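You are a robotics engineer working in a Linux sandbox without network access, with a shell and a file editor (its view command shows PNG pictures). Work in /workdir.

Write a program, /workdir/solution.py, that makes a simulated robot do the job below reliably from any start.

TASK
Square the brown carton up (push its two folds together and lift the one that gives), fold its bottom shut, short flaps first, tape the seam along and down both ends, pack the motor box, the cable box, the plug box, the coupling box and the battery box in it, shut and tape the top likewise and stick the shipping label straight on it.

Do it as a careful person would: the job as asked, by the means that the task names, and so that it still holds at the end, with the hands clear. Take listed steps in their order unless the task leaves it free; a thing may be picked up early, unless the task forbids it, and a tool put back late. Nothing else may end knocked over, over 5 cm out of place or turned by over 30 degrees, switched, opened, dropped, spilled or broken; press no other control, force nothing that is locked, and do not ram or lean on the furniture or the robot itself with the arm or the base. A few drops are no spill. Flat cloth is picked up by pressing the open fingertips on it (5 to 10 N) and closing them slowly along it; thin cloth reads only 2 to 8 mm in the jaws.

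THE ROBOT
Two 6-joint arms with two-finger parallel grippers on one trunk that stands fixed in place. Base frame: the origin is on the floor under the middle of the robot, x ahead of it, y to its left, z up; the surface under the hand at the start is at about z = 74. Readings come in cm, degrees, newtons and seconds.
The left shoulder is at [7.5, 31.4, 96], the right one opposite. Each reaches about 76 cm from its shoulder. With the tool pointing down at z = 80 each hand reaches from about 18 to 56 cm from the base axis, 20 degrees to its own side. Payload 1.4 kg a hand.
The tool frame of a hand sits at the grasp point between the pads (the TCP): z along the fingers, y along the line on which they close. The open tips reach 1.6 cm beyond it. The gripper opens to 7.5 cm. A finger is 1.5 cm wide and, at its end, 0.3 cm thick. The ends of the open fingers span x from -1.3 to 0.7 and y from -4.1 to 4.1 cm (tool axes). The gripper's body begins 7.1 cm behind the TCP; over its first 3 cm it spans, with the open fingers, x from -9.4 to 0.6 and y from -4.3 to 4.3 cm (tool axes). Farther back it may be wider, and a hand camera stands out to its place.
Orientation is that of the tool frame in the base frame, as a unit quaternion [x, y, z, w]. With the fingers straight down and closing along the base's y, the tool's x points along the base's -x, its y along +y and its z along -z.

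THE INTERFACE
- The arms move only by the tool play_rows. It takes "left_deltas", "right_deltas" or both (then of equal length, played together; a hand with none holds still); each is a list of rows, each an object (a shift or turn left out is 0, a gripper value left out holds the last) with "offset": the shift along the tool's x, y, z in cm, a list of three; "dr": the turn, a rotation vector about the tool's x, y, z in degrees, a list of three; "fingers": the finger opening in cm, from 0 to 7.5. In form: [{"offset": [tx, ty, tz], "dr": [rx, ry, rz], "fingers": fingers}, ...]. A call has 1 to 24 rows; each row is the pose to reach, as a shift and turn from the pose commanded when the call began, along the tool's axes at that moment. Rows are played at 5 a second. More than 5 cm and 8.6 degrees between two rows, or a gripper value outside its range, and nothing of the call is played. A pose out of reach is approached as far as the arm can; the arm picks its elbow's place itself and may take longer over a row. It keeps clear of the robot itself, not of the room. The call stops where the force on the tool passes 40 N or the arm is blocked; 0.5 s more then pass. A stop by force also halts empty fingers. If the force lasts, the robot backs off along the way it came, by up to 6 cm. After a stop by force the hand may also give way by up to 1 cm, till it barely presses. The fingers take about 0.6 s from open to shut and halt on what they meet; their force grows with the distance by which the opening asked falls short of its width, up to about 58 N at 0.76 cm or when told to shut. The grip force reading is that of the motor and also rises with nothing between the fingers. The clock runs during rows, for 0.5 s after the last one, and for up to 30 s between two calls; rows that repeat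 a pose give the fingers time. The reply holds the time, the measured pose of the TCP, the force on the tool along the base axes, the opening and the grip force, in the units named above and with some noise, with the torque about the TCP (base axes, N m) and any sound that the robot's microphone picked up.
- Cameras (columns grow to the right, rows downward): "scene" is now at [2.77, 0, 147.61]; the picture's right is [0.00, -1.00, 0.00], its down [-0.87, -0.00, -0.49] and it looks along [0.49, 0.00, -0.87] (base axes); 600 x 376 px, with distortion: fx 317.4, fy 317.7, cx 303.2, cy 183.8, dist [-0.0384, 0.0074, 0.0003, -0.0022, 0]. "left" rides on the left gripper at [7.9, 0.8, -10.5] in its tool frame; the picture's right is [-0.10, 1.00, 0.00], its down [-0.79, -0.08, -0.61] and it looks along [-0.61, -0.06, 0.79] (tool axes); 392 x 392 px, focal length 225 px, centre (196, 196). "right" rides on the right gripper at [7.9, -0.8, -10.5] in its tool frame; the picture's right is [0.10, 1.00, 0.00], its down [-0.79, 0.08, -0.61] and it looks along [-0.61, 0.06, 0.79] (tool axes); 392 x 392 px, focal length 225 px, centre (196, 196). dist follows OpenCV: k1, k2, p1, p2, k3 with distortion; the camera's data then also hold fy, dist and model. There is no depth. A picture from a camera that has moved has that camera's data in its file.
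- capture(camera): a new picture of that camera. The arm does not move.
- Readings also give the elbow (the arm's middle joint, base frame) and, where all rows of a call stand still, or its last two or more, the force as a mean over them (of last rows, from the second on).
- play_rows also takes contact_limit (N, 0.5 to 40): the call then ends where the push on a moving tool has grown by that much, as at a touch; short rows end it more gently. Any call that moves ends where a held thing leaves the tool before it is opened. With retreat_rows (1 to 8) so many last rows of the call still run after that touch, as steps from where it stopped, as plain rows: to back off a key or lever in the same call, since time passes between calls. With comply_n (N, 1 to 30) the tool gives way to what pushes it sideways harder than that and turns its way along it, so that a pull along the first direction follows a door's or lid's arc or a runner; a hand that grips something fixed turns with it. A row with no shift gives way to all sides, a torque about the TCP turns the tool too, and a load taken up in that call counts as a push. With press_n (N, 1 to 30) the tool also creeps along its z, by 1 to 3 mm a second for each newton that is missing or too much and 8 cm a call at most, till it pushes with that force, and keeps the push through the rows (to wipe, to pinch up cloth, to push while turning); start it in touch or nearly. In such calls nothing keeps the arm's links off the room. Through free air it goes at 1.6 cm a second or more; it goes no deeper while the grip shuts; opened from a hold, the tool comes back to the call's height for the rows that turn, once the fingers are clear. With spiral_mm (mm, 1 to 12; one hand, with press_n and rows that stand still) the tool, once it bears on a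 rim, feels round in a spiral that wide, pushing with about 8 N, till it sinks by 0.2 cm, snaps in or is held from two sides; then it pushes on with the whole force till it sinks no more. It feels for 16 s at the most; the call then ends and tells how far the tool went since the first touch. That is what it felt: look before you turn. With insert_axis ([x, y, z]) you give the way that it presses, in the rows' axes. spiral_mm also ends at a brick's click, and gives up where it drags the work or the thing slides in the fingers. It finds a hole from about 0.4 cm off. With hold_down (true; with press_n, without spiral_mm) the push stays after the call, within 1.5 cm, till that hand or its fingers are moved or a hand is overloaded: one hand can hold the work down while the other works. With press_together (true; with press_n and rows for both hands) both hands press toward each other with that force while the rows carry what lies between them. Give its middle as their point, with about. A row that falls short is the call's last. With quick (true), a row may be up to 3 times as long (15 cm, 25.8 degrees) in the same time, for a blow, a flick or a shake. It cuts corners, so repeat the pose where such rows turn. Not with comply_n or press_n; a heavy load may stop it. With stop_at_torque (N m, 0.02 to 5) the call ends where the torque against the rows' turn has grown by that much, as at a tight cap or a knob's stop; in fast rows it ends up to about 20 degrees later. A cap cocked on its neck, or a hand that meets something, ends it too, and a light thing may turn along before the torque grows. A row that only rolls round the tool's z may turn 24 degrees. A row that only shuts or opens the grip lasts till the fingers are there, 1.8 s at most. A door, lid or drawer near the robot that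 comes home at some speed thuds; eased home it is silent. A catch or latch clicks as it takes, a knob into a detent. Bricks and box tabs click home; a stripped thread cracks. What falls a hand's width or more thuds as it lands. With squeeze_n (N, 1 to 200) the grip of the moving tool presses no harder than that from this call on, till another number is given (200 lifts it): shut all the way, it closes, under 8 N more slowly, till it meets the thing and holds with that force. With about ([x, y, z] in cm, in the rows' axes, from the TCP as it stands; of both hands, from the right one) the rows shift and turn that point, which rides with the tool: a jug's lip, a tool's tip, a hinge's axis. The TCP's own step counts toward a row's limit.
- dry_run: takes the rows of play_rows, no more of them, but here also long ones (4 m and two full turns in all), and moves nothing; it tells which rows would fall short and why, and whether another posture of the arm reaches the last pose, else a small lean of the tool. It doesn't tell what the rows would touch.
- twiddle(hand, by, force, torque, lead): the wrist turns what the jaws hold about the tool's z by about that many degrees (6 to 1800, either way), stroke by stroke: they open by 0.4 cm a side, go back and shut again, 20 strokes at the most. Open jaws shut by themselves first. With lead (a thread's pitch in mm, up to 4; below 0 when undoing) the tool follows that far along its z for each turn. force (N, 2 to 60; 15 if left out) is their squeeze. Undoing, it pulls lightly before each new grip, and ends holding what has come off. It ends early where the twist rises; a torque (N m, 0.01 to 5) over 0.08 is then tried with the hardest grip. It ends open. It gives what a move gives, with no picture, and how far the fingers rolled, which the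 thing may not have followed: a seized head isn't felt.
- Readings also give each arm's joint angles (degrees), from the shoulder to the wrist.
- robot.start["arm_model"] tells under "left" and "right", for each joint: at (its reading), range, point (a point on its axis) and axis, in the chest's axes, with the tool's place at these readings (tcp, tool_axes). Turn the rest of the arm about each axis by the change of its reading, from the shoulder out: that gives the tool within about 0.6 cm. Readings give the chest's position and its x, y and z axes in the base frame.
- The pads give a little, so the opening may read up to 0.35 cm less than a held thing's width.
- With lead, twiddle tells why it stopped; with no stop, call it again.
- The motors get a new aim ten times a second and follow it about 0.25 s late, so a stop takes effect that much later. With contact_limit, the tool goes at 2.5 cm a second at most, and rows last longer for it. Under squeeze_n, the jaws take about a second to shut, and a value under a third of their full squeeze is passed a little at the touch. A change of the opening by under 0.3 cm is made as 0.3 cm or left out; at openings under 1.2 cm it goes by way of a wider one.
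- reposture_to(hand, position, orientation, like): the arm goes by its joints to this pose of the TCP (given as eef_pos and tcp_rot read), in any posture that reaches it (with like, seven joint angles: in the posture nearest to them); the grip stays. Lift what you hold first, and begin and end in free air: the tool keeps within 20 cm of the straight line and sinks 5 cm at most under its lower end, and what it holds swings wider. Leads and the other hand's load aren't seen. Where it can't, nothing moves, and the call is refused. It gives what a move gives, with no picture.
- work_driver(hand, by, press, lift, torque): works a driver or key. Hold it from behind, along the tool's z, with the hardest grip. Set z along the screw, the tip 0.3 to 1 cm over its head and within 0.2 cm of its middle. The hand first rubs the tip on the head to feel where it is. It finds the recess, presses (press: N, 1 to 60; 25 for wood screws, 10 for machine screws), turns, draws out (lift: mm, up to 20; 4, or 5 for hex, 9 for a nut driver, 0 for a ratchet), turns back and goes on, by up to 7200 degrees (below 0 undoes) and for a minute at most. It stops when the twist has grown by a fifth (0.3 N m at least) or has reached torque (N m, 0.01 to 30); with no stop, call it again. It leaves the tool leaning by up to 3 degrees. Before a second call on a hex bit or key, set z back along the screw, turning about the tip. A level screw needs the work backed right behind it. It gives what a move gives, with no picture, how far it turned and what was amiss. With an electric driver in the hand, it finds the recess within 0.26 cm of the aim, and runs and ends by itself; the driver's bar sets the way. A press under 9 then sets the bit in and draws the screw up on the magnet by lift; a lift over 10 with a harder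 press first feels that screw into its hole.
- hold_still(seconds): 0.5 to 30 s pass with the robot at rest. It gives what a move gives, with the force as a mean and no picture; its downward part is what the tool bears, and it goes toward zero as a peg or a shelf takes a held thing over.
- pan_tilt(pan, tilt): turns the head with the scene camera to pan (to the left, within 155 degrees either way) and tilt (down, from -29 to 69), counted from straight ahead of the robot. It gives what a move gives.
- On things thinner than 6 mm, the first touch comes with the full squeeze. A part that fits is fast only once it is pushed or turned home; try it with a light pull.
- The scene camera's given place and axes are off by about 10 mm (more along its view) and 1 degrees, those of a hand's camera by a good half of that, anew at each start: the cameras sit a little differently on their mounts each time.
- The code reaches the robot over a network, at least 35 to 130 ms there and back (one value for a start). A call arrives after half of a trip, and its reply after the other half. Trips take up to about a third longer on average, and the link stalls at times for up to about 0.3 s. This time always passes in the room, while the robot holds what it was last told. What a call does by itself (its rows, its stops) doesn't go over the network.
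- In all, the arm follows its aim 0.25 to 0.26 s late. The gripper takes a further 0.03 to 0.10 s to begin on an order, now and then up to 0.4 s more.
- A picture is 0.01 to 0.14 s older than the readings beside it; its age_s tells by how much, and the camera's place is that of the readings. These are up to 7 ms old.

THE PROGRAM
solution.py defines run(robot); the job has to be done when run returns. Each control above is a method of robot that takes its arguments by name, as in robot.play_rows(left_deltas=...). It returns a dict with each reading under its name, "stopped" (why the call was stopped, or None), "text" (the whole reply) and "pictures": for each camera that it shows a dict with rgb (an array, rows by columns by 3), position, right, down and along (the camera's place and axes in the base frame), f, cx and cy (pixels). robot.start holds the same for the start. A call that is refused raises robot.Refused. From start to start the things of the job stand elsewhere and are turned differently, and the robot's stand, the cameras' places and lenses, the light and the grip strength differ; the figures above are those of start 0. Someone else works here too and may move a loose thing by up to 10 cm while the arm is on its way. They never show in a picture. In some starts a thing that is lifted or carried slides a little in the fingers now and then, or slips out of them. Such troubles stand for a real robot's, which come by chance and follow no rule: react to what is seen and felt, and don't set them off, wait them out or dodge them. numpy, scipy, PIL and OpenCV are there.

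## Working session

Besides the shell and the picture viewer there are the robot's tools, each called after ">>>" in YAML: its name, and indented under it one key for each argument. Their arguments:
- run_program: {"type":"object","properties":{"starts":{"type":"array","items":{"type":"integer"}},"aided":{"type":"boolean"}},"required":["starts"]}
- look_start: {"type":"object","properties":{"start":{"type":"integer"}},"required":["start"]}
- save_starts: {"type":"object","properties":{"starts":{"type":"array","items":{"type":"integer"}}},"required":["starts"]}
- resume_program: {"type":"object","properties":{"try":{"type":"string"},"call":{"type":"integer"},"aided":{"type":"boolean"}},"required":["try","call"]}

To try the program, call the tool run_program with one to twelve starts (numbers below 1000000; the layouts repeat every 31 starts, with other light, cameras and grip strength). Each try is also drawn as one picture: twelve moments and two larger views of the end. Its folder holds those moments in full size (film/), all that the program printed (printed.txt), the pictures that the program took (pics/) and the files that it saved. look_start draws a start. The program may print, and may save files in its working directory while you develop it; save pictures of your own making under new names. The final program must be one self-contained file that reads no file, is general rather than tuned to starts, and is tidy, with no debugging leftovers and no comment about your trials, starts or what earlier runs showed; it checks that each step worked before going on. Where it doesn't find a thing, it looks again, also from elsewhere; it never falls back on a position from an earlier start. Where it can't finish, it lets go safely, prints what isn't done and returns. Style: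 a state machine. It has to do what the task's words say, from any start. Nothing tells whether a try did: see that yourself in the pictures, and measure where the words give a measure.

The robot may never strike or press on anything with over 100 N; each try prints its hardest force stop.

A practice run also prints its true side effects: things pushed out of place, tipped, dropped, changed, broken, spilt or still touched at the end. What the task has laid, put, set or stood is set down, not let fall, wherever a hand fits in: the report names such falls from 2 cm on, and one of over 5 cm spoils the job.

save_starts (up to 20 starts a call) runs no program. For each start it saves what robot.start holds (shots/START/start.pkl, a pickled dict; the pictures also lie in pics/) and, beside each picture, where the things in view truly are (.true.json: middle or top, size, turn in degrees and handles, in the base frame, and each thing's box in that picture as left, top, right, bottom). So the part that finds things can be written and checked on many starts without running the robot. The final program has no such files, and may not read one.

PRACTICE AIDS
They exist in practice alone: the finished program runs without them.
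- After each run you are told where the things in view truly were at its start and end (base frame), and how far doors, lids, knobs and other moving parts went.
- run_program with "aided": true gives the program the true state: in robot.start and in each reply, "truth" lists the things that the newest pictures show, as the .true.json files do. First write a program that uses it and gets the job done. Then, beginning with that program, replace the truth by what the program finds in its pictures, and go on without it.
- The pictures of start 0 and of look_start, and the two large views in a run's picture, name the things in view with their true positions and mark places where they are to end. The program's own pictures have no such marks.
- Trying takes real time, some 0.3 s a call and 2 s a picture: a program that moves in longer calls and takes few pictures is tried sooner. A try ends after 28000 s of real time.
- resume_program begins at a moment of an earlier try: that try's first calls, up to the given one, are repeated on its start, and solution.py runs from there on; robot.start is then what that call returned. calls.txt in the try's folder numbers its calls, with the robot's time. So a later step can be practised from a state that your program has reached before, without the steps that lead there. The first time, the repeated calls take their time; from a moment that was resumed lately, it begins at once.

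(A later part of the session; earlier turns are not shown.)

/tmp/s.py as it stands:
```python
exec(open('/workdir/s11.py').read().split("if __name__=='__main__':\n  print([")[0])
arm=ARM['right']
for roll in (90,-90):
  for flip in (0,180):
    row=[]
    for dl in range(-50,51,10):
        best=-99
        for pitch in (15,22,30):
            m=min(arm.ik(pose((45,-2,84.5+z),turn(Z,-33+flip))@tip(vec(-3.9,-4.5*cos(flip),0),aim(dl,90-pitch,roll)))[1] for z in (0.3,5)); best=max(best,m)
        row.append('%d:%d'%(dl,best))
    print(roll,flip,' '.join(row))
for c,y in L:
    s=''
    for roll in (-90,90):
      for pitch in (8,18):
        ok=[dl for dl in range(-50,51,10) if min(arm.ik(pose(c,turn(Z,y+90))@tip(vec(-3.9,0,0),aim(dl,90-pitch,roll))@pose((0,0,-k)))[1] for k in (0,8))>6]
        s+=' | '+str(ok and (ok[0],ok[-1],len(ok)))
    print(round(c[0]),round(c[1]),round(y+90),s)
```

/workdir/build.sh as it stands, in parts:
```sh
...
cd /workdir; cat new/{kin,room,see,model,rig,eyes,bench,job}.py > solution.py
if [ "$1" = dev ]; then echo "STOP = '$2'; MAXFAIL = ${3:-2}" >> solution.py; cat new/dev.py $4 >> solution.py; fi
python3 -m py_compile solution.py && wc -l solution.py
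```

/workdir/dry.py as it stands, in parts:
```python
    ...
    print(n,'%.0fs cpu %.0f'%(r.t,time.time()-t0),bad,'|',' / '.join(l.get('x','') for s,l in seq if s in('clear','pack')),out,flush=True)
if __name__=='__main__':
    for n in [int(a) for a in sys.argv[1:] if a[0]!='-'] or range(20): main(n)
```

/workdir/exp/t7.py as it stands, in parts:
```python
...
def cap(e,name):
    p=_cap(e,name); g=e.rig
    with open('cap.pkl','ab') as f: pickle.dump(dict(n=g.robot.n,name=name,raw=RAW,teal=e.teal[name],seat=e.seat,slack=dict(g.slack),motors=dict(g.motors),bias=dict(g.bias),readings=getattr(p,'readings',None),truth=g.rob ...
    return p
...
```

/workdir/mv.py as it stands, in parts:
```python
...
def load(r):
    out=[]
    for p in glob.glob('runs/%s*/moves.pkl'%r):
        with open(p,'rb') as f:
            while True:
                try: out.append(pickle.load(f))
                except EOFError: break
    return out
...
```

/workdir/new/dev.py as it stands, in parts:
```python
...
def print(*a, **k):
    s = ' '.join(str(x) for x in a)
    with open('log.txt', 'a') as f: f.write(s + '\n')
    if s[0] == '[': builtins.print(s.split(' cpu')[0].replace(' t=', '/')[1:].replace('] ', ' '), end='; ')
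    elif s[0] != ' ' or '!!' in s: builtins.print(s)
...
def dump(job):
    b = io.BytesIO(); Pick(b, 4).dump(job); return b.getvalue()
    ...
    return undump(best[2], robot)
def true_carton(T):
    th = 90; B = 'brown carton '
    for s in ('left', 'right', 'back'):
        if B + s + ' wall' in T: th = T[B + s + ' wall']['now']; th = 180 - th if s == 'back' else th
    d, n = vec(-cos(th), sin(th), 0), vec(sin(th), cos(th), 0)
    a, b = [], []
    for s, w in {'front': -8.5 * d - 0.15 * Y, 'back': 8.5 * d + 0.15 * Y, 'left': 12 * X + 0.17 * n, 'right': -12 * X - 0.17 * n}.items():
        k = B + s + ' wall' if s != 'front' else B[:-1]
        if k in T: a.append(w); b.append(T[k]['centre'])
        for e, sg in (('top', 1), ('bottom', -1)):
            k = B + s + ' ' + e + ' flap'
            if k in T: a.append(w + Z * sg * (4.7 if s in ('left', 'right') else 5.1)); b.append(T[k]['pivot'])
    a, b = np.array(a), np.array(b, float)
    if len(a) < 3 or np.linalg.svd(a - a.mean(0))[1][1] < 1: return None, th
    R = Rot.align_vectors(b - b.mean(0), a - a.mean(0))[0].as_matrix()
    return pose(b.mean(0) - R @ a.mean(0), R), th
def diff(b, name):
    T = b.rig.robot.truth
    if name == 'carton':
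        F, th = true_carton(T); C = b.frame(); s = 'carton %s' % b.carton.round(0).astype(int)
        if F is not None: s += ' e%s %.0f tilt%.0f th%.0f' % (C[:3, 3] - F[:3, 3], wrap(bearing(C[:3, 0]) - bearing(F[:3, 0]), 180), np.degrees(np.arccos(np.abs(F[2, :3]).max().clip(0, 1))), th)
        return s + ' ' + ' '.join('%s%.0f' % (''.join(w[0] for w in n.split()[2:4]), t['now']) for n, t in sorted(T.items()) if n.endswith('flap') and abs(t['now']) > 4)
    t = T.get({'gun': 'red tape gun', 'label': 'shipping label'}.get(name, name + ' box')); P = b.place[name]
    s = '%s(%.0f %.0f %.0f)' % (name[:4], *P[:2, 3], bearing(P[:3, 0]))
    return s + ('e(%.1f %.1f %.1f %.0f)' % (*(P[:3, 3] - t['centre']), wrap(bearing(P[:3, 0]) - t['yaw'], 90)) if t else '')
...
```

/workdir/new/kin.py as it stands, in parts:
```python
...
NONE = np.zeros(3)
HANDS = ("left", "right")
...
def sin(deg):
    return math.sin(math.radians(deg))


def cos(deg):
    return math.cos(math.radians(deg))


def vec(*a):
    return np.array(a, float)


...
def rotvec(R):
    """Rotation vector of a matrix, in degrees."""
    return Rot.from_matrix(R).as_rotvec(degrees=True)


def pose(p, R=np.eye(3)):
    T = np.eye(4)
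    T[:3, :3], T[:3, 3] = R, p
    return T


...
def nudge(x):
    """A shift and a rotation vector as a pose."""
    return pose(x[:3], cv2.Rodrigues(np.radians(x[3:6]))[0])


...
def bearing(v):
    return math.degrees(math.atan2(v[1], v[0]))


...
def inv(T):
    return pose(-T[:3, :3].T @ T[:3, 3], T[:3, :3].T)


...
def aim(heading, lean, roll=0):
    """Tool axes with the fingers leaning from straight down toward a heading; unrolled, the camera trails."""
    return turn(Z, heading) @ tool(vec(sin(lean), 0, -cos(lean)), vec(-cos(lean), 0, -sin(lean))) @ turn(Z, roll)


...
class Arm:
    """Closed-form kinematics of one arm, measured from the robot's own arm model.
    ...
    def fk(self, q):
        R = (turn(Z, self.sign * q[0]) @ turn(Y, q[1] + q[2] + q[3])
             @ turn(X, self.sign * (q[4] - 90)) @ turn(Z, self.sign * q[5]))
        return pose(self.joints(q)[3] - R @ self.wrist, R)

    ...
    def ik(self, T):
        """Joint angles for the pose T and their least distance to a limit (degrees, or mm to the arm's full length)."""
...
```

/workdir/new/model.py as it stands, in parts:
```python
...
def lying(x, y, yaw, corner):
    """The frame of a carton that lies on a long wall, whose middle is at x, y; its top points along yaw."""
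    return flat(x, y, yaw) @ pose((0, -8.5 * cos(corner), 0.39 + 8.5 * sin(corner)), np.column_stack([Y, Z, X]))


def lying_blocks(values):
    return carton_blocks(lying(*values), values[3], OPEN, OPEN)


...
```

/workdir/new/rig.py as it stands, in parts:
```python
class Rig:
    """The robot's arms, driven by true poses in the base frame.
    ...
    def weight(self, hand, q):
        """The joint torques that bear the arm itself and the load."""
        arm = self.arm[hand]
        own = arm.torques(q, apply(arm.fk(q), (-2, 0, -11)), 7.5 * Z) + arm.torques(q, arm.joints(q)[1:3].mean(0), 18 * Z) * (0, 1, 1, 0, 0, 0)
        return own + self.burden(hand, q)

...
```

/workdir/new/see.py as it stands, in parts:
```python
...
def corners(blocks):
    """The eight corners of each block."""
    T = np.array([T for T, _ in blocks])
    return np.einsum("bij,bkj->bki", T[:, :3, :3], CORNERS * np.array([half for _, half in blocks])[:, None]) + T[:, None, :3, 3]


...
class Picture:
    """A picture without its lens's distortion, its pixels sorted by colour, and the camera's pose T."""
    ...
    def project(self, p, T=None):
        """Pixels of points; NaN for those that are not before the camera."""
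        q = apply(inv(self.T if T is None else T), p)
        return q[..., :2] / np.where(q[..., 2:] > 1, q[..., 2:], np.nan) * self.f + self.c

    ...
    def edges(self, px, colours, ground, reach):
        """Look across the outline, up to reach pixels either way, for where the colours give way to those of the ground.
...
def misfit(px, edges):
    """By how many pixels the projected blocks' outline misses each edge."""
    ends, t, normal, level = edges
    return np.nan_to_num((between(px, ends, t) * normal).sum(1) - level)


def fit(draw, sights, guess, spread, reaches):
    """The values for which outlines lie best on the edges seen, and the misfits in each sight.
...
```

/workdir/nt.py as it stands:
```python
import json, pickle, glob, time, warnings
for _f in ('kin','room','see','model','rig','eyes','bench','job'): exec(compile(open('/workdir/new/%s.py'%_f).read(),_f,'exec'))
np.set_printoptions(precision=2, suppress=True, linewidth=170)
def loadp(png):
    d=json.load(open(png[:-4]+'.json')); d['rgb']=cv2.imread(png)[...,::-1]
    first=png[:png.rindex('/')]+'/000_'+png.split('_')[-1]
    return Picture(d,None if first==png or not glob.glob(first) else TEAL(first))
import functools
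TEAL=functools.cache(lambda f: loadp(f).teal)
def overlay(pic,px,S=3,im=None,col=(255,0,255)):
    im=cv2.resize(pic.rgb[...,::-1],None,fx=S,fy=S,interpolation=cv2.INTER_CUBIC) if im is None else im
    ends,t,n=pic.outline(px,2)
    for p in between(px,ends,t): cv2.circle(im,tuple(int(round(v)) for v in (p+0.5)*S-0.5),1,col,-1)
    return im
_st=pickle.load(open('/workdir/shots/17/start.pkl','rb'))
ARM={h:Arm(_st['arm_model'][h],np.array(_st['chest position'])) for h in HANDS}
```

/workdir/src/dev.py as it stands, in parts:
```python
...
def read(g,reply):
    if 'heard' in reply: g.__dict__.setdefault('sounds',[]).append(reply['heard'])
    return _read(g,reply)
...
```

```bash
cd /workdir; nproc; cat > c1.py <<'E'
from nt import *
import sys
from multiprocessing import Pool
src=open('new/dev.py').read(); exec(src[src.index('def true_carton'):src.index('def diff')])
def loadall(p):
    out=[]
    with open(p,'rb') as f:
        while True:
            try: out.append(pickle.load(f))
            except EOFError: return out
def one(p):
    caps=loadall(p); T={}
    for c in caps[:16]: T.update(c['truth'])
    F,th=true_carton(T)
    yaw=bearing(F[:3,2]); 
    L=lying(0,0,yaw,2); place=vec(*(F[:2,3]-L[:2,3]),yaw)
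    pts=corners(lying_blocks((*place,2)))
    arm={h:Arm(caps[0]['model'][h],np.array(caps[0]['chest'])) for h in HANDS}
    views=[]
    for c in caps[:16]:
        pic=Picture(c['raw'],c['teal']); h=c['name']
        T0=arm[h].fk(c['readings'])@c['seat'][h] if h in HANDS else pic.T
        x,m=fit(lambda x:[pic.project(pts,T0@nudge(x))],[(pic,'brown','table')],np.zeros(6),(2,2,2,4,4,4),(40,40,30,20,12,8,5,4,3,3))
        T1=T0@nudge(x); e=pic.edges(pic.project(pts,T1),'brown','table',3)
        r=misfit(pic.project(pts,T1),e); w=1/(1+(r/0.6)**2)
        J=np.column_stack([(misfit(pic.project(pts,T1@nudge(d*1e-3)),e)-r)*1e3 for d in np.eye(6)])
        views.append(dict(h=h,T0=T0,T1=T1,A=J.T*w@J,b=J.T*w@r,n=len(r),med=np.median(np.abs(r)),readings=c['readings'],slack=c['slack'].get(h),seat=c['seat'].get(h),motors=c['motors'].get(h),edges=e,f=pic.f,c=pic.c))
    return dict(run=p.split('/')[1],place=place,views=views,arm=arm,truth=T,z=F[2,3]-L[2,3])
if __name__=='__main__':
    R=Pool(4).map(one,sorted(glob.glob('runs/*/cap.pkl')))
    pickle.dump(R,open('calib2.pkl','wb'))
    for r in R: print(r['run'],r['place'],'%.2f'%r['z'],[v['n'] for v in r['views']],np.array([v['med'] for v in r['views']]).max().round(2))
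E
time python3 c1.py; for s in 31 32 33 34 35 36 37 38 39 40 41 42; do grep -h "s motor\|s batt\|s labe\|s gun" runs/094_start$s/log.txt | cut -d' ' -f5- | tr '\n' ' '; echo; done
```

```text
2
094_start31 [35.4   5.12 14.28] 0.03 [223, 265, 187, 176, 203, 323, 183, 236, 211, 207, 174, 136, 136, 192, 223, 225] 0.27
094_start32 [32.    8.12 25.22] 0.02 [181, 198, 157, 268, 196, 222, 288, 185, 195, 282, 124, 141, 168, 151, 236, 183] 0.27
094_start33 [39.09 -0.78 -3.79] 0.02 [233, 240, 222, 205, 222, 291, 294, 202, 261, 199, 238, 208, 289, 223, 194, 233] 0.23
094_start34 [42.76  0.9  26.09] 0.03 [195, 256, 268, 231, 225, 204, 307, 232, 263, 364, 334, 150, 211, 204, 286, 195] 0.3
094_start35 [ 48.87  -4.78 -14.46] 0.02 [185, 290, 214, 248, 253, 237, 192, 178, 253, 256, 238, 205, 164, 137, 284, 185] 0.23
094_start36 [46.   -3.67 17.84] 0.03 [202, 234, 232, 282, 236, 229, 201, 272, 241, 263, 239, 273, 168, 194, 159, 202] 0.28
094_start37 [ 39.97  -4.92 -20.44] 0.03 [162, 309, 267, 193, 183, 190, 181, 235, 174, 158, 262, 255, 206, 159, 173, 161] 0.3
094_start38 [ 49.89  11.32 -14.64] 0.03 [205, 315, 212, 267, 283, 172, 261, 268, 184, 259, 189, 150, 213, 170, 332, 205] 0.3
094_start39 [ 39.02   6.56 -15.77] 0.03 [212, 181, 168, 195, 223, 236, 212, 237, 202, 290, 153, 150, 188, 170, 142, 212] 0.21
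094_start40 [ 38.17  -6.52 -29.52] 0.03 [147, 198, 242, 214, 189, 180, 222, 450, 198, 295, 239, 187, 184, 308, 181, 148] 0.37
094_start41 [43.55  1.13 -8.67] 0.02 [225, 210, 236, 246, 271, 235, 264, 290, 215, 327, 240, 188, 206, 176, 263, 225] 0.28
094_start42 [49.    3.49 -0.  ] 0.03 [208, 282, 225, 172, 205, 203, 221, 248, 150, 265, 157, 214, 215, 185, 243, 208] 0.27
gun(52 -41 33)e(1.8 1.0 0.0 1) q0.90 labe(76 -41 27)e(1.3 1.8 0.0 2) q0.87 batt(56 19 168)e(0.2 0.7 -0.0 0) q0.95 
gun(41 -34 -4)e(-0.4 0.6 0.0 2) q0.96 labe(63 -32 1)e(-1.0 1.3 0.0 1) q0.83 batt(46 26 -31)e(-1.5 0.3 -0.0 1) q0.78 
gun(41 -41 11)e(0.6 -0.3 0.0 1) q0.98 labe(65 -38 0)e(0.1 0.0 0.0 0) q0.92 batt(63 29 -3)e(0.8 -0.7 -0.0 -2) q0.91 
gun(45 -43 5)e(-0.0 -0.2 0.0 -0) q0.88 labe(73 -37 35)e(-0.5 -0.2 0.0 -0) q0.77 batt(64 14 145)e(-0.2 -0.5 -0.0 -1) q0.79 
gun(52 -43 2)e(1.6 0.7 0.0 1) q0.98 labe(79 -35 -1)e(0.8 1.4 0.0 1) q0.76 batt(61 21 76)e(0.7 0.7 -0.0 2) q0.75 
gun(41 -50 -15)e(-1.9 -0.7 0.0 -0) q0.90 labe(67 -42 13)e(-2.2 -0.9 0.0 -2) q0.80 batt(65 8 139)e(-1.0 -1.3 0.0 -1) q0.89 
gun(41 -44 -12)e(0.5 0.2 0.0 1) q0.99 labe(67 -36 10)e(-0.1 0.8 0.0 2) q0.83 batt(48 19 135)e(-0.3 0.1 -0.0 0) q0.86 
gun(50 -31 8)e(1.9 2.1 0.0 3) q0.88 labe(72 -23 -9)e(1.0 3.5 0.0 3) q0.95 batt(63 30 44)e(-1.3 2.6 0.0 4) q0.90 
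gun(46 -37 -13)e(-0.5 -0.3 0.0 0) q0.94 labe(68 -35 13)e(-1.0 -0.2 0.0 -1) q0.92 batt(58 31 146)e(0.2 -0.9 -0.0 0) q0.90 
gun(35 -49 15)e(-0.8 -0.1 0.0 1) q1.00 labe(60 -43 34)e(-1.4 0.3 0.0 0) q0.82 batt(58 7 72)e(-1.2 -0.4 -0.0 -1) q0.79 
gun(36 -36 -3)e(0.9 -0.2 0.0 1) q0.96 labe(67 -37 -30)e(0.3 0.2 0.0 -0) q0.97 batt(59 17 42)e(0.7 -0.4 -0.0 -2) q0.73 
gun(50 -40 11)e(-0.4 0.4 0.0 1) q0.89 labe(74 -37 0)e(-0.8 0.9 0.0 0) q0.92 batt(64 38 -179)e(-1.2 0.1 -0.0 -0) q0.77 
real	0m18.128s
user	0m34.185s
sys	0m0.482s
```

```bash
cd /workdir; cat > c2.py <<'E'
from nt import *
from scipy.optimize import least_squares
R=pickle.load(open('calib2.pkl','rb'))
def log6(T): return np.append(T[:3,3],rotvec(T[:3,:3]))
def root(v,floor):
    """whitening: picture information (1 px per 20 points) plus pose noise"""
    C=np.linalg.inv(v['A']/v['n']*20/0.3**2+1e-4*np.eye(6))+floor
    return np.linalg.cholesky(np.linalg.inv(C)).T
if __name__=='__main__':
  for r in R:
    v=r['views'][0]; print(r['run'],'scene',log6(inv(v['T0'])@v['T1']),np.sqrt(np.diag(np.linalg.inv(v['A']/v['n']*20/0.3**2))))
  for r in R:
    for h in HANDS:
        V=[v for v in r['views'] if v['h']==h]; arm=r['arm'][h]
        W=[root(v,np.diag([.1,.1,.1,.2,.2,.2])**2) for v in V]
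        def res(x): return [log6(inv(v['T1'])@arm.fk(v['readings']+x[:6])@v['seat']@nudge(x[6:])) for v in V]
        s=vec(2,2,2,4,4,4,0.6,0.6,0.9,0.6,0.6,0.6)
        o=least_squares(lambda x:np.concatenate([w@d for w,d in zip(W,res(x))]+[x/s]),np.zeros(12))
        D=np.array(res(o.x)); print(r['run'][-2:],h[0],o.x.round(1),'chi %.1f'%np.sqrt(2*o.cost/30),D.std(0).round(2))
E
python3 c2.py
```

```text
094_start31 scene [-0.92 -0.16  1.23 -0.92  0.03  0.4 ] [0.64 0.58 0.12 0.4  0.44 0.14]
094_start32 scene [-0.58 -0.88  0.91 -0.7   0.8  -0.61] [0.82 0.79 0.11 0.55 0.55 0.15]
094_start33 scene [-1.2  -1.44  1.99 -0.69  0.66  0.96] [0.74 0.46 0.16 0.32 0.49 0.17]
094_start34 scene [ 0.65 -0.65  1.02  0.64  0.02  0.34] [0.55 0.8  0.2  0.53 0.36 0.14]
094_start35 scene [ 0.52 -2.08  0.54 -0.83  0.07 -0.2 ] [0.7  0.41 0.17 0.27 0.45 0.13]
094_start36 scene [-0.34 -0.18  0.72 -0.63  0.77 -0.8 ] [0.58 0.71 0.27 0.46 0.38 0.14]
094_start37 scene [ 1.18 -1.53  2.77 -0.15 -0.83 -0.78] [0.79 0.52 0.19 0.36 0.54 0.17]
094_start38 scene [-0.39 -0.92 -0.08 -0.66 -0.7  -1.09] [0.71 0.57 0.19 0.37 0.45 0.15]
094_start39 scene [ 0.53 -1.42 -2.29 -0.74  0.02  0.59] [0.76 0.58 0.1  0.39 0.49 0.17]
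094_start40 scene [ 0.76 -0.26  1.04 -1.34 -0.19  0.54] [0.98 0.59 0.24 0.41 0.67 0.16]
094_start41 scene [ 0.52 -0.74  0.9  -0.86 -0.51  0.  ] [0.64 0.36 0.11 0.24 0.42 0.12]
094_start42 scene [ 0.34 -1.55  3.37  0.1   0.49 -0.66] [0.67 0.36 0.13 0.25 0.44 0.12]
31 l [-0.3 -1.3  2.  -2.8 -0.5  1.7 -0.7 -0.1 -0.8  0.5 -0.1  0.1] chi 1.7 [0.52 0.22 0.12 0.55 0.66 0.31]
31 r [ 0.8 -1.6  2.8 -5.4 -0.8  0.3 -0.5  0.8  0.4  0.   0.2  0.3] chi 2.7 [0.62 0.47 0.34 0.61 0.74 0.3 ]
32 l [-1.4 -0.3 -1.3  2.5 -1.2 -0.1 -0.4 -1.2 -0.3 -0.2 -0.4 -0.2] chi 2.1 [0.32 0.51 0.24 0.7  0.34 0.42]
32 r [-1.1  0.3 -0.7  0.4 -2.1 -0.4 -0.3  0.1  0.6 -0.2 -0.6 -0.4] chi 1.3 [0.19 0.26 0.28 0.5  0.27 0.22]
33 l [ 1.  -1.8  2.4 -4.4  1.5  1.4 -0.1  0.4 -1.2  0.3 -0.2 -0.1] chi 2.2 [0.69 0.44 0.22 0.66 0.64 0.24]
33 r [ 0.7 -1.2  1.8 -4.1 -0.5 -3.8 -0.3  0.   1.  -0.1  0.   0. ] chi 1.7 [0.4  0.18 0.19 0.37 0.41 0.26]
34 l [ 0.2 -1.3  1.2 -2.   0.1  0.3  0.  -0.1 -1.  -0.  -0.  -0. ] chi 1.3 [0.33 0.25 0.12 0.47 0.37 0.23]
34 r [-1.1 -0.2 -0.2 -0.4 -2.3  1.8  0.2 -0.1  0.2 -0.4 -0.1 -0. ] chi 1.3 [0.32 0.23 0.06 0.37 0.4  0.24]
35 l [ 0.6 -1.1  1.  -2.3  1.1 -0.7  0.1 -0.4 -1.   0.2 -0.5 -0.4] chi 1.1 [0.27 0.17 0.08 0.22 0.33 0.26]
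35 r [-0.1 -1.7  2.7 -5.3 -1.7 -0.2 -0.4  0.5 -0.6 -0.2 -0.5 -0.2] chi 2.4 [0.54 0.36 0.23 0.53 0.45 0.26]
36 l [ 0.2 -1.   0.2 -0.3  1.5  1.  -1.  -0.2  0.3 -0.2  0.2  0.4] chi 1.2 [0.16 0.37 0.09 0.54 0.28 0.2 ]
36 r [-1.7  1.4 -3.1  4.9 -1.7  0.6  0.1 -0.4 -0.1 -0.5 -0.1 -0.1] chi 3.0 [0.57 0.45 0.36 0.71 0.46 0.26]
37 l [-0.6 -0.1 -0.4  0.7 -0.4  1.7  0.1 -0.2 -0.1 -0.5  0.4  0.2] chi 1.2 [0.28 0.21 0.14 0.27 0.33 0.24]
37 r [ 0.5 -1.6  1.6 -2.5  0.7  0.5 -0.2  0.7  1.   0.8 -0.3 -0.2] chi 1.3 [0.25 0.21 0.13 0.33 0.31 0.15]
38 l [-0.1  0.6 -2.5  2.9  1.4 -0.2  0.3 -0.5  0.4  0.5  0.1  0. ] chi 2.0 [0.41 0.43 0.38 0.47 0.71 0.15]
38 r [ 0.9 -1.5  1.8 -4.8 -0.9 -2.   0.   0.1 -1.1  0.   0.1 -0. ] chi 2.1 [0.59 0.23 0.27 0.48 0.55 0.34]
39 l [-0.1 -0.8  1.3 -3.1 -0.9  1.7 -0.2  0.6 -0.5 -0.2  0.1  0.1] chi 1.5 [0.42 0.39 0.14 0.54 0.45 0.44]
39 r [ 0.9 -0.7 -0.3 -0.1  2.9  0.7  0.1 -0.   0.7 -0.5 -0.4 -0.3] chi 1.3 [0.17 0.27 0.19 0.51 0.37 0.09]
40 l [-2.3  1.3 -2.2  3.4 -2.7  1.5 -0.6 -0.5 -0.  -0.3  0.4  0.4] chi 2.5 [0.59 0.43 0.29 0.55 0.56 0.43]
40 r [-0.8 -0.3 -1.9  3.6  0.9 -0.9  0.6 -0.4  0.5  0.2 -0.2 -0.4] chi 2.3 [0.45 0.25 0.26 0.41 0.27 0.27]
41 l [-0.  -0.9  1.5 -3.5 -1.5  1.2  0.6  0.1  1.1  0.1 -0.1 -0.3] chi 2.1 [0.47 0.3  0.21 0.5  0.52 0.24]
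41 r [ 0.1 -0.9  1.2 -2.7 -0.5  1.3  0.1  0.4  0.2  0.  -0.4 -0.3] chi 1.8 [0.46 0.23 0.09 0.39 0.51 0.13]
42 l [ 0.2 -0.5 -0.8  1.4  1.7  0.1 -0.3 -0.2  0.2  0.1 -0.2 -0.1] chi 1.4 [0.37 0.17 0.25 0.27 0.24 0.15]
42 r [ 0.4 -0.1 -1.3  1.3  1.6  2.1 -0.  -0.6  0.7  0.4 -0.2 -0.1] chi 1.1 [0.36 0.35 0.14 0.43 0.46 0.2 ]
```

```bash
cd /workdir; cat > c3.py <<'E'
from c2 import *
import copy
class G:
    load={h:(0.0,NONE) for h in HANDS}
    burden=Rig.burden; weight=Rig.weight
def prep(r,h):
    V=[v for v in r['views'] if v['h']==h]; g=G(); g.arm=r['arm']
    for v in V:
        v['tq']=g.weight(h,v['readings']); v['W']=root(v,np.diag([.05,.05,.05,.1,.1,.1])**2)
    return V
GROUPS={'len':(3,0.5),'base':(3,0.7),'tilt':(2,0.7),'gain':(6,0.02),'flex':(5,0.2),'play':(6,0.2),'sin':(12,0.7),'sin2':(12,0.5),'twist':(4,1)}
def model(arm,v,x,E):
    q=v['readings']+x[:6]; a=arm
    if 'len' in E:
        a=copy.copy(arm); a.upper+=E['len'][0]; a.fore+=E['len'][1]; a.neck+=E['len'][2]
    m=v['readings']
    if 'gain' in E: q=q+E['gain']*(m-vec(0,15,90,60,90,0))
    if 'flex' in E: q=q-np.append(0,E['flex'])*v['tq']
    if 'play' in E: q=q-E['play']*v['slack']
    if 'sin' in E: q=q+E['sin'][:6]*np.sin(np.radians(m))+E['sin'][6:]*np.cos(np.radians(m))
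    if 'sin2' in E: q=q+E['sin2'][:6]*np.sin(2*np.radians(m))+E['sin2'][6:]*np.cos(2*np.radians(m))
    T=a.fk(q)
    if 'tilt' in E: T=pose(arm.base)@nudge(vec(0,0,0,*E['tilt'],0))@pose(-arm.base)@T
    if 'base' in E: T=pose(E['base'])@T
    return T@v['seat']@nudge(x[6:12])
def split(x,names):
    E={};i=12
    for n in names: E[n]=x[i:i+GROUPS[n][0]]; i+=GROUPS[n][0]
    return E
def solve(r,h,names):
    V=prep(r,h); arm=r['arm'][h]
    s=np.concatenate([vec(1.5,1.5,1.5,3,3,3,0.6,0.6,0.9,0.6,0.6,0.6)]+[np.full(*GROUPS[n]) for n in names])
    def f(x): return np.concatenate([v['W']@log6(inv(v['T1'])@model(arm,v,x,split(x,names))) for v in V]+[x/s])
    x=np.zeros(len(s))
    for _ in range(3):
        e=f(x); J=np.column_stack([(f(x+d*1e-3)-e)*1e3 for d in np.diag(s)]); x=x-s*np.linalg.lstsq(J,e,rcond=None)[0]
    e=f(x); return x,e@e,e@e+np.linalg.slogdet(J.T@J)[1]
if __name__=='__main__':
  import sys
  for names in sys.argv[1:]:
    names=[n for n in names.split('+') if n!='-']
    S=[solve(r,h,names) for r in R for h in HANDS]
    print(names,'chi2 %.0f evidence %.0f'%(np.mean([s[1] for s in S]),np.mean([s[2] for s in S])),'mean',np.mean([s[0] for s in S],0)[12:],'sd',np.std([s[0] for s in S],0)[12:])
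E
python3 c3.py - len base tilt gain flex play sin sin2
```

```text
[] chi2 239 evidence 310 mean [] sd []
['len'] chi2 116 evidence 197 mean [-0.12 -0.02 -0.2 ] sd [0.39 0.46 0.43]
['base'] chi2 72 evidence 154 mean [-0.09  0.04 -0.16] sd [0.9  0.25 0.18]
['tilt'] chi2 208 evidence 285 mean [-0.1  -0.47] sd [0.33 0.41]
['gain'] chi2 118 evidence 217 mean [ 0.   -0.   -0.   -0.    0.01 -0.  ] sd [0.01 0.01 0.01 0.01 0.01 0.  ]
['flex'] chi2 150 evidence 228 mean [ 0.01  0.03  0.09 -0.12 -0.02] sd [0.11 0.21 0.15 0.24 0.06]
['play'] chi2 165 evidence 252 mean [ 0.01  0.01 -0.03 -0.06 -0.08  0.03] sd [0.08 0.14 0.19 0.17 0.09 0.09]
['sin'] chi2 109 evidence 209 mean [ 0.02 -0.18 -0.13 -0.14  0.45 -0.   -0.25  0.1   0.27  0.04 -0.22 -0.  ] sd [0.4  0.47 0.42 0.58 0.36 0.16 0.61 0.6  0.77 0.76 0.42 0.29]
['sin2'] chi2 106 evidence 211 mean [-0.   -0.01  0.15  0.04 -0.09 -0.09 -0.13  0.11  0.06  0.05 -0.27  0.02] sd [0.3  0.29 0.57 0.45 0.21 0.31 0.24 0.32 0.27 0.51 0.22 0.18]
```

```bash
cd /workdir; cat > c4.py <<'E'
from c3 import *
for r in R:
    for h in HANDS:
        x,c,_=solve(r,h,['base']); print(r['run'][-2:],h[0],x[:6].round(1),x[6:12].round(1),x[12:].round(2),'%.0f'%c,r['arm'][h].base)
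E
python3 c4.py; python3 c3.py base+len base+tilt base+gain base+flex base+play base+sin base+sin2
```

```text
31 l [-0.7 -1.1  0.6 -1.8 -0.5  1.3] [-0.6 -0.4 -0.4  0.4 -0.1  0. ] [-0.5   0.07 -0.  ] 126 [ 5.99 29.99 95.99]
31 r [-0.9 -0.1 -1.7 -2.1 -1.  -1.3] [-0.4  0.2  1.  -0.3  0.2  0.2] [-1.57  0.27 -0.35] 75 [  5.99 -30.01  95.99]
32 l [-0.8 -1.1  0.7  1.5 -1.3  0.3] [-0.3 -0.8 -0.9 -0.3 -0.4 -0.3] [ 0.94 -0.03 -0.23] 123 [ 5.98 30.   96.  ]
32 r [-1.   0.1 -0.6  0.5 -2.2 -0.3] [-0.2  0.1  0.5 -0.3 -0.7 -0.5] [ 0.24 -0.02 -0.18] 85 [  5.98 -30.    96.  ]
33 l [ 0.1 -1.1  0.2 -3.   1.3  0.7] [-0.1 -0.  -0.7  0.4  0.  -0. ] [-1.08 -0.1   0.02] 85 [ 6.   30.01 96.01]
33 r [-0.1 -0.8  0.6 -3.3 -0.6 -4.4] [-0.3 -0.2  1.4 -0.1 -0.1 -0.2] [-0.72  0.28 -0.05] 78 [  6.   -29.99  96.01]
34 l [-0.  -1.3 -0.1 -1.   0.1  0.1] [ 0.  -0.2 -0.9  0.  -0.  -0. ] [-0.38  0.04 -0.42] 71 [ 6.01 30.02 96.  ]
34 r [-0.9 -0.3 -0.3 -0.4 -2.4  1.9] [ 0.1 -0.2  0.3 -0.4 -0.1  0. ] [ 0.06 -0.24 -0.03] 90 [  6.01 -29.98  96.  ]
35 l [ 0.1 -0.6  0.4 -2.2  0.9 -1.1] [ 0.1 -0.6 -0.9  0.1 -0.4 -0.3] [-0.57 -0.14  0.16] 32 [ 6.   30.   95.99]
35 r [-0.6 -0.9  0.3 -3.9 -1.6 -0.4] [-0.2 -0.   0.1 -0.3 -0.5 -0.4] [-1.21 -0.11  0.13] 68 [  6.   -30.    95.99]
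36 l [ 0.1 -1.4  0.6 -0.2  1.4  0.9] [-1.  -0.1  0.1 -0.2  0.2  0.4] [ 0.18 -0.23 -0.27] 70 [ 5.99 30.   95.99]
36 r [-0.7 -0.  -0.2  3.6 -1.7  1.6] [ 0.3 -0.1 -0.8 -0.8 -0.1 -0.1] [ 1.67 -0.3  -0.14] 84 [  5.99 -30.    95.99]
37 l [ 0.1 -0.7 -0.4  1.1 -0.3  2.3] [ 0.2 -0.2 -0.2 -0.5  0.3  0. ] [ 0.48  0.31 -0.41] 36 [ 6.01 29.99 96.01]
37 r [-0.2 -1.1  0.  -1.3  0.8 -0.2] [-0.2  0.5  1.   0.6 -0.3 -0.2] [-0.47  0.39 -0.27] 52 [  6.01 -30.01  96.01]
38 l [ 0.  -0.6  0.2  1.6  1.3 -0.2] [ 0.4 -0.1 -0.1  0.4 -0.  -0.1] [ 1.11 -0.32 -0.02] 76 [ 6.01 29.99 96.  ]
38 r [-0.4 -0.4 -0.3 -4.  -1.5 -2.8] [ 0.2 -0.1 -0.6  0.1 -0.1 -0.3] [-1.43 -0.04  0.06] 63 [  6.01 -30.01  96.  ]
39 l [-0.2 -0.4  0.2 -2.5 -0.8  1.6] [-0.2  0.4 -0.1 -0.2  0.1  0.1] [-0.48  0.18  0.11] 54 [ 6.   30.   95.99]
39 r [ 0.4 -0.8 -0.4  0.4  2.7  0.3] [ 0.1  0.2  0.4 -0.5 -0.4 -0.4] [-0.05  0.5  -0.43] 78 [  6.   -30.    95.99]
40 l [-0.9 -0.2 -0.3  2.8 -2.7  2.6] [-0.4 -0.4 -0.1 -0.2  0.2  0.1] [ 1.33  0.51 -0.33] 100 [ 6. 30. 96.]
40 r [-0.6 -0.9 -0.3  3.1  0.8 -0.9] [ 0.5  0.1 -0.2  0.2 -0.1 -0.3] [ 0.91  0.46 -0.37] 78 [  6. -30.  96.]
41 l [-0.9 -0.4 -0.8 -2.  -1.5  0.5] [ 0.4 -0.2  1.5  0.2  0.1 -0.1] [-1.18 -0.08 -0.29] 99 [ 5.99 29.99 95.99]
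41 r [-0.3 -0.4 -0.8 -1.4 -0.5  0.9] [ 0.1  0.   0.5 -0.  -0.5 -0.4] [-0.72 -0.12 -0.19] 53 [  5.99 -30.01  95.99]
42 l [ 0.4 -1.1  0.6  0.7  1.6  0.2] [-0.2  0.1 -0.3 -0.  -0.3 -0.2] [ 0.78 -0.2  -0.11] 24 [ 6.01 30.   96.  ]
42 r [ 0.8 -0.4 -0.8  1.   1.8  2.4] [-0.1 -0.4  0.4  0.4 -0.1  0. ] [ 0.49 -0.1  -0.18] 32 [  6.01 -30.    96.  ]
['base', 'len'] chi2 63 evidence 153 mean [ 0.02  0.04 -0.26 -0.13 -0.11 -0.19] sd [0.86 0.31 0.28 0.22 0.13 0.29]
['base', 'tilt'] chi2 49 evidence 137 mean [-0.05  0.07 -0.4  -0.05 -0.65] sd [0.9  0.28 0.25 0.23 0.36]
['base', 'gain'] chi2 54 evidence 162 mean [-0.09  0.05 -0.24 -0.   -0.   -0.   -0.    0.01  0.  ] sd [0.86 0.27 0.28 0.   0.01 0.01 0.01 0.01 0.  ]
['base', 'flex'] chi2 64 evidence 152 mean [-0.11  0.04 -0.11 -0.    0.04  0.1  -0.13 -0.02] sd [0.89 0.24 0.27 0.04 0.13 0.15 0.13 0.04]
['base', 'play'] chi2 58 evidence 156 mean [-0.08  0.04 -0.23  0.04  0.01 -0.01 -0.04 -0.09  0.01] sd [0.89 0.28 0.19 0.05 0.06 0.07 0.09 0.05 0.08]
['base', 'sin'] chi2 48 evidence 157 mean [-0.12  0.06 -0.26 -0.07 -0.12 -0.13 -0.1   0.53  0.   -0.23  0.08  0.18  0.11 -0.26  0.02] sd [0.87 0.28 0.27 0.19 0.38 0.2  0.3  0.34 0.1  0.45 0.4  0.27 0.39 0.27 0.19]
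['base', 'sin2'] chi2 45 evidence 159 mean [-0.16  0.06 -0.24 -0.05  0.    0.08  0.03 -0.09 -0.12 -0.1   0.09  0.09  0.07 -0.31  0.05] sd [0.88 0.28 0.28 0.19 0.25 0.16 0.27 0.15 0.21 0.17 0.21 0.12 0.25 0.22 0.13]
```

```bash
cd /workdir; cat > c5.py <<'E'
from c3 import *
import c3
base_model=c3.model
ST={r['run']:pickle.load(open('shots/%s/start.pkl'%r['run'][-2:],'rb')) for r in R}
for r in R:
    for v in r['views']:
        if v['h'] in HANDS: v['q0']=np.array(ST[r['run']][v['h']+'_joint angles'])[Arm.USED]
def tied(ref):
    def model(arm,v,x,E):
        q0=ref(arm,v); return pose(arm.fk(q0)[:3,3]-arm.fk(q0+x[:6])[:3,3])@base_model(arm,v,x,E)
    return model
def test(tag,names=()):
    S=[solve(r,h,names) for r in R for h in HANDS]
    print(tag,names,'chi2 %.0f evidence %.0f'%(np.mean([s[1] for s in S]),np.mean([s[2] for s in S])),'mean',np.mean([s[0] for s in S],0),'sd',np.std([s[0] for s in S],0))
if __name__=='__main__':
    print(np.array([[v['q0'] for v in r['views'][1:9:7]] for r in R]).reshape(12,-1))
    GROUPS['base']=(3,0.25)
    c3.model=tied(lambda a,v:v['q0']); test('start'); test('start',['base'])
    for x,y,z in ((35,30,85),(45,30,85),(35,15,85),(35,30,95)):
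        c3.model=tied(lambda a,v:a.ik(pose((x,y*np.sign(a.base[1]),z),aim(0,0)))[0]); test((x,y,z),['base'])
E
python3 c5.py
```

```text
[[ 17.2  14.9  92.7  72.1  89.3  16.6  33.2  19.2  87.1  73.7  89.2  32.3]
 [ -5.1  17.   90.1  73.   90.8  -6.4  49.   25.9  77.6  76.6  89.2  47.8]
 [ 16.1  13.4  94.4  71.9  90.   15.7  44.1  16.3  90.9  72.8  90.6  43.1]
 [-38.1   5.4  91.9  82.6  90.3 -37.5  30.6  14.6  93.1  72.1  89.3  29.7]
 [-37.6  23.3  81.3  74.6  90.6 -36.6  29.6  13.6  80.7  85.5  90.8  28.7]
 [-39.7  22.8  81.8  74.7  90.5 -38.8  34.8  21.6  83.5  74.5  90.2  33.8]
 [ 18.5  16.8  90.2  72.7  90.2  18.   34.2  20.8  84.9  74.2  90.2  33.3]
 [-53.4  21.7  83.5  73.9  90.6 -52.5  47.6  23.4  81.2  75.3  89.3  46.4]
 [ 13.9  10.5  98.1  71.3  89.5  13.6  46.8  21.7  83.6  74.5  90.1  45.7]
 [ 19.5  18.4  88.2  73.3  90.8  19.   30.5  14.4  93.2  72.1  89.7  29.7]
 [-41.3   3.3  98.1  78.   90.9 -40.5  45.5  19.3  81.9  78.7  90.9  44.5]
 [-44.7  23.1  81.8  74.4  90.2 -43.8  45.1  18.1  88.5  73.3  90.4  43.9]]
start () chi2 190 evidence 258 mean [-0.36 -1.06 -0.16 -0.24 -0.26 -0.98  0.08  0.04 -0.05  0.02 -0.6   0.5 ] sd [0.61 0.49 1.   2.7  1.46 3.92 0.75 0.31 0.74 0.32 2.05 2.58]
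start ['base'] chi2 76 evidence 153 mean [-0.3  -0.69 -0.11 -0.5  -0.25  0.2  -0.06 -0.09  0.04 -0.05 -0.17 -0.07  0.11  0.13  0.22] sd [0.49 0.41 0.58 2.14 1.47 1.69 0.34 0.28 0.7  0.34 0.29 0.24 0.22 0.48 0.11]
(35, 30, 85) ['base'] chi2 73 evidence 149 mean [-0.34 -0.68 -0.08 -0.53 -0.25  0.23 -0.07 -0.09  0.05 -0.05 -0.14 -0.11  0.3   0.02  0.16] sd [0.5  0.41 0.57 2.13 1.47 1.59 0.34 0.28 0.69 0.34 0.26 0.21 0.14 0.08 0.1 ]
(45, 30, 85) ['base'] chi2 74 evidence 150 mean [-0.34 -0.66 -0.11 -0.51 -0.25  0.25 -0.07 -0.09  0.03 -0.05 -0.14 -0.11  0.3   0.01  0.27] sd [0.49 0.41 0.6  2.13 1.47 1.59 0.34 0.28 0.69 0.34 0.25 0.22 0.14 0.11 0.12]
(35, 15, 85) ['base'] chi2 76 evidence 152 mean [-0.32 -0.68 -0.07 -0.55 -0.25  0.19 -0.06 -0.09  0.05 -0.05 -0.15 -0.09  0.33  0.08  0.22] sd [0.5  0.41 0.55 2.15 1.47 1.65 0.33 0.28 0.7  0.34 0.29 0.22 0.11 0.38 0.08]
(35, 30, 95) ['base'] chi2 72 evidence 148 mean [-0.33 -0.69 -0.12 -0.49 -0.25  0.24 -0.07 -0.09  0.04 -0.05 -0.14 -0.11  0.18  0.02  0.16] sd [0.49 0.41 0.6  2.12 1.47 1.59 0.34 0.28 0.69 0.34 0.26 0.21 0.16 0.08 0.09]
```

```bash
cd /workdir; cat > c6.py <<'E'
from c3 import *
import c3,sys
bm=c3.model
GROUPS.update(mean=(6,1),mmean=(6,0.5),ref=(3,8),base=(3,0.4),flex=(5,0.2),play=(6,0.2),len=(3,0.3))
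def model(arm,v,x,E):
    E=dict(E); q0=vec(0,15,90,75,90,0)+vec(0,*E.pop('ref',NONE),0,0); y=x.copy()
    y[:6]+=E.pop('mean',0); y[6:12]+=E.pop('mmean',0)
    return pose(arm.fk(q0)[:3,3]-arm.fk(q0+x[:6])[:3,3])@bm(arm,v,y,E)
SD=vec(.5,.4,.6,2.2,1.6,1.7,.4,.4,.7,.35,.35,.3)
def hier(gl,loc=(),sd=SD,verbose=True):
    sg=np.concatenate([np.zeros(0)]+[np.full(*GROUPS[n]) for n in gl]); sl=np.concatenate([sd]+[np.full(GROUPS[n][0],s) for n,s in loc])
    A=[(r['arm'][h],prep(r,h)) for r in R for h in HANDS]; g=np.zeros(len(sg)); Xs=np.zeros((len(A),len(sl)))
    def f(a,x,g):
        E=split(np.concatenate([np.zeros(12),g]),gl)
        for n,e in split(x,[n for n,_ in loc]).items(): E[n]=E.get(n,0)+e
        return np.concatenate([v['W']@log6(inv(v['T1'])@model(a[0],v,x,E)) for v in a[1]])
    for it in range(3):
        H=np.eye(len(sg)); b=g/sg; keep=[]; chi=(g/sg)@(g/sg); ld=0
        for a,x in zip(A,Xs):
            e=f(a,x,g); Jl=np.column_stack([(f(a,x+d*1e-3,g)-e)*1e3 for d in np.diag(sl)]); Jg=np.column_stack([(f(a,x,g+d*1e-3)-e)*1e3 for d in np.diag(sg)]+[0*e])[:,:-1]
            Hl=Jl.T@Jl+np.eye(len(sl)); bl=Jl.T@e+x/sl; K=np.linalg.solve(Hl,Jl.T@Jg); k=np.linalg.solve(Hl,bl)
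            H+=Jg.T@Jg-Jg.T@Jl@K; b=b+Jg.T@e-Jg.T@Jl@k; keep.append((K,k,np.diag(np.linalg.inv(Hl)))); chi+=e@e+(x/sl)@(x/sl); ld+=np.linalg.slogdet(Hl)[1]
        if it==2: break
        dg=-np.linalg.solve(H,b); g=g+dg*sg
        for x,(K,k,_) in zip(Xs,keep): x-=(k+K@dg)*sl
    print(gl,loc,'chi2 %.1f evidence %.1f'%(chi/len(A),(chi+ld+np.linalg.slogdet(H)[1])/len(A)))
    if verbose: print('   ',split(np.concatenate([np.zeros(12),g]),gl),'\n    sd',np.sqrt((Xs**2).mean(0)+np.mean([k[2] for k in keep],0)*sl**2))
    return g,Xs
if __name__=='__main__':
    for a in sys.argv[1:]:
        gl,_,loc=a.partition('/')
        hier([n for n in gl.split('+') if n],[(n.split(':')[0],float(n.split(':')[1])) for n in loc.split('+') if n])
E
time python3 c6.py "" mean+base+ref mean+base+ref+flex mean+base+ref+flex+play  mean+base+ref+flex+play+len+tilt+mmean mean+base+ref+flex+play+sin+gain
```

```text
[] [] chi2 108.6 evidence 162.7
    {} 
    sd [0.74 0.96 0.7  2.16 1.5  1.57 0.37 0.29 0.73 0.34 0.48 0.36]
['mean', 'base', 'ref'] [] chi2 86.7 evidence 143.5
    {'mean': array([-0.25, -0.7 , -0.03, -0.5 , -0.31,  0.26]), 'base': array([-0.04,  0.02, -0.14]), 'ref': array([ -0.07, -15.93,  12.9 ])} 
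    sd [0.5  0.36 0.55 2.12 1.47 1.59 0.34 0.31 0.73 0.34 0.38 0.36]
['mean', 'base', 'ref', 'flex'] [] chi2 82.7 evidence 140.2
    {'mean': array([-0.22, -0.64, -0.09, -0.42, -0.16,  0.28]), 'base': array([-0.07,  0.02, -0.18]), 'ref': array([  0.8 , -15.51,  11.86]), 'flex': array([-0.  , -0.03,  0.19, -0.49, -0.27])} 
    sd [0.51 0.36 0.59 2.12 1.47 1.6  0.34 0.31 0.73 0.35 0.38 0.37]
['mean', 'base', 'ref', 'flex', 'play'] [] chi2 79.6 evidence 138.6
    {'mean': array([-0.21, -0.54, -0.11, -0.43, -0.17,  0.28]), 'base': array([-0.08,  0.03, -0.2 ]), 'ref': array([  0.37, -16.09,  12.81]), 'flex': array([-0.01, -0.03,  0.21, -0.22, -0.3 ]), 'play': array([ 0.02, -0.02,  0.  , -0.05, -0.08,  0.02])} 
    sd [0.5  0.36 0.6  2.12 1.48 1.61 0.34 0.3  0.73 0.35 0.38 0.37]
['mean', 'base', 'ref', 'flex', 'play', 'len', 'tilt', 'mmean'] [] chi2 64.1 evidence 125.0
    {'mean': array([-0.01,  0.07,  0.06, -0.54, -0.39,  0.59]), 'base': array([ 0.09,  0.09, -0.39]), 'ref': array([  2.2 , -22.1 ,  17.39]), 'flex': array([-0.03, -0.11,  0.31,  0.39, -0.17]), 'play': array([ 0.01, -0.03,  0.01, -0.04, -0.06,  0.02]), 'len': array([-0.14, -0.19,  0.02]), 'tilt': array([-0.09, -0.69]), 'mmean': array([-0.14,  0.04, -0.12, -0.01,  0.05, -0.33])} 
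    sd [0.49 0.33 0.54 2.12 1.5  1.54 0.33 0.3  0.71 0.34 0.36 0.35]
['mean', 'base', 'ref', 'flex', 'play', 'sin', 'gain'] [] chi2 72.9 evidence 134.9
    {'mean': array([ 0.23, -0.35,  0.68, -1.24, -0.57,  0.35]), 'base': array([-0.01,  0.03, -0.19]), 'ref': array([  0.96, -18.78,  15.02]), 'flex': array([-0.11, -0.1 ,  0.39,  0.19, -0.21]), 'play': array([ 0.02, -0.02, -0.01, -0.05, -0.07,  0.02]), 'sin': array([ 0.02,  0.31, -0.28,  0.79,  0.53, -0.19, -0.42,  0.32, -0.02, -0.02,  0.86,  0.03]), 'gain': array([-0.  ,  0.  , -0.01, -0.01,  0.02,  0.  ])} 
    sd [0.5  0.35 0.56 2.11 1.49 1.61 0.34 0.3  0.72 0.35 0.38 0.36]
real	1m3.818s
user	1m3.823s
sys	0m0.120s
```

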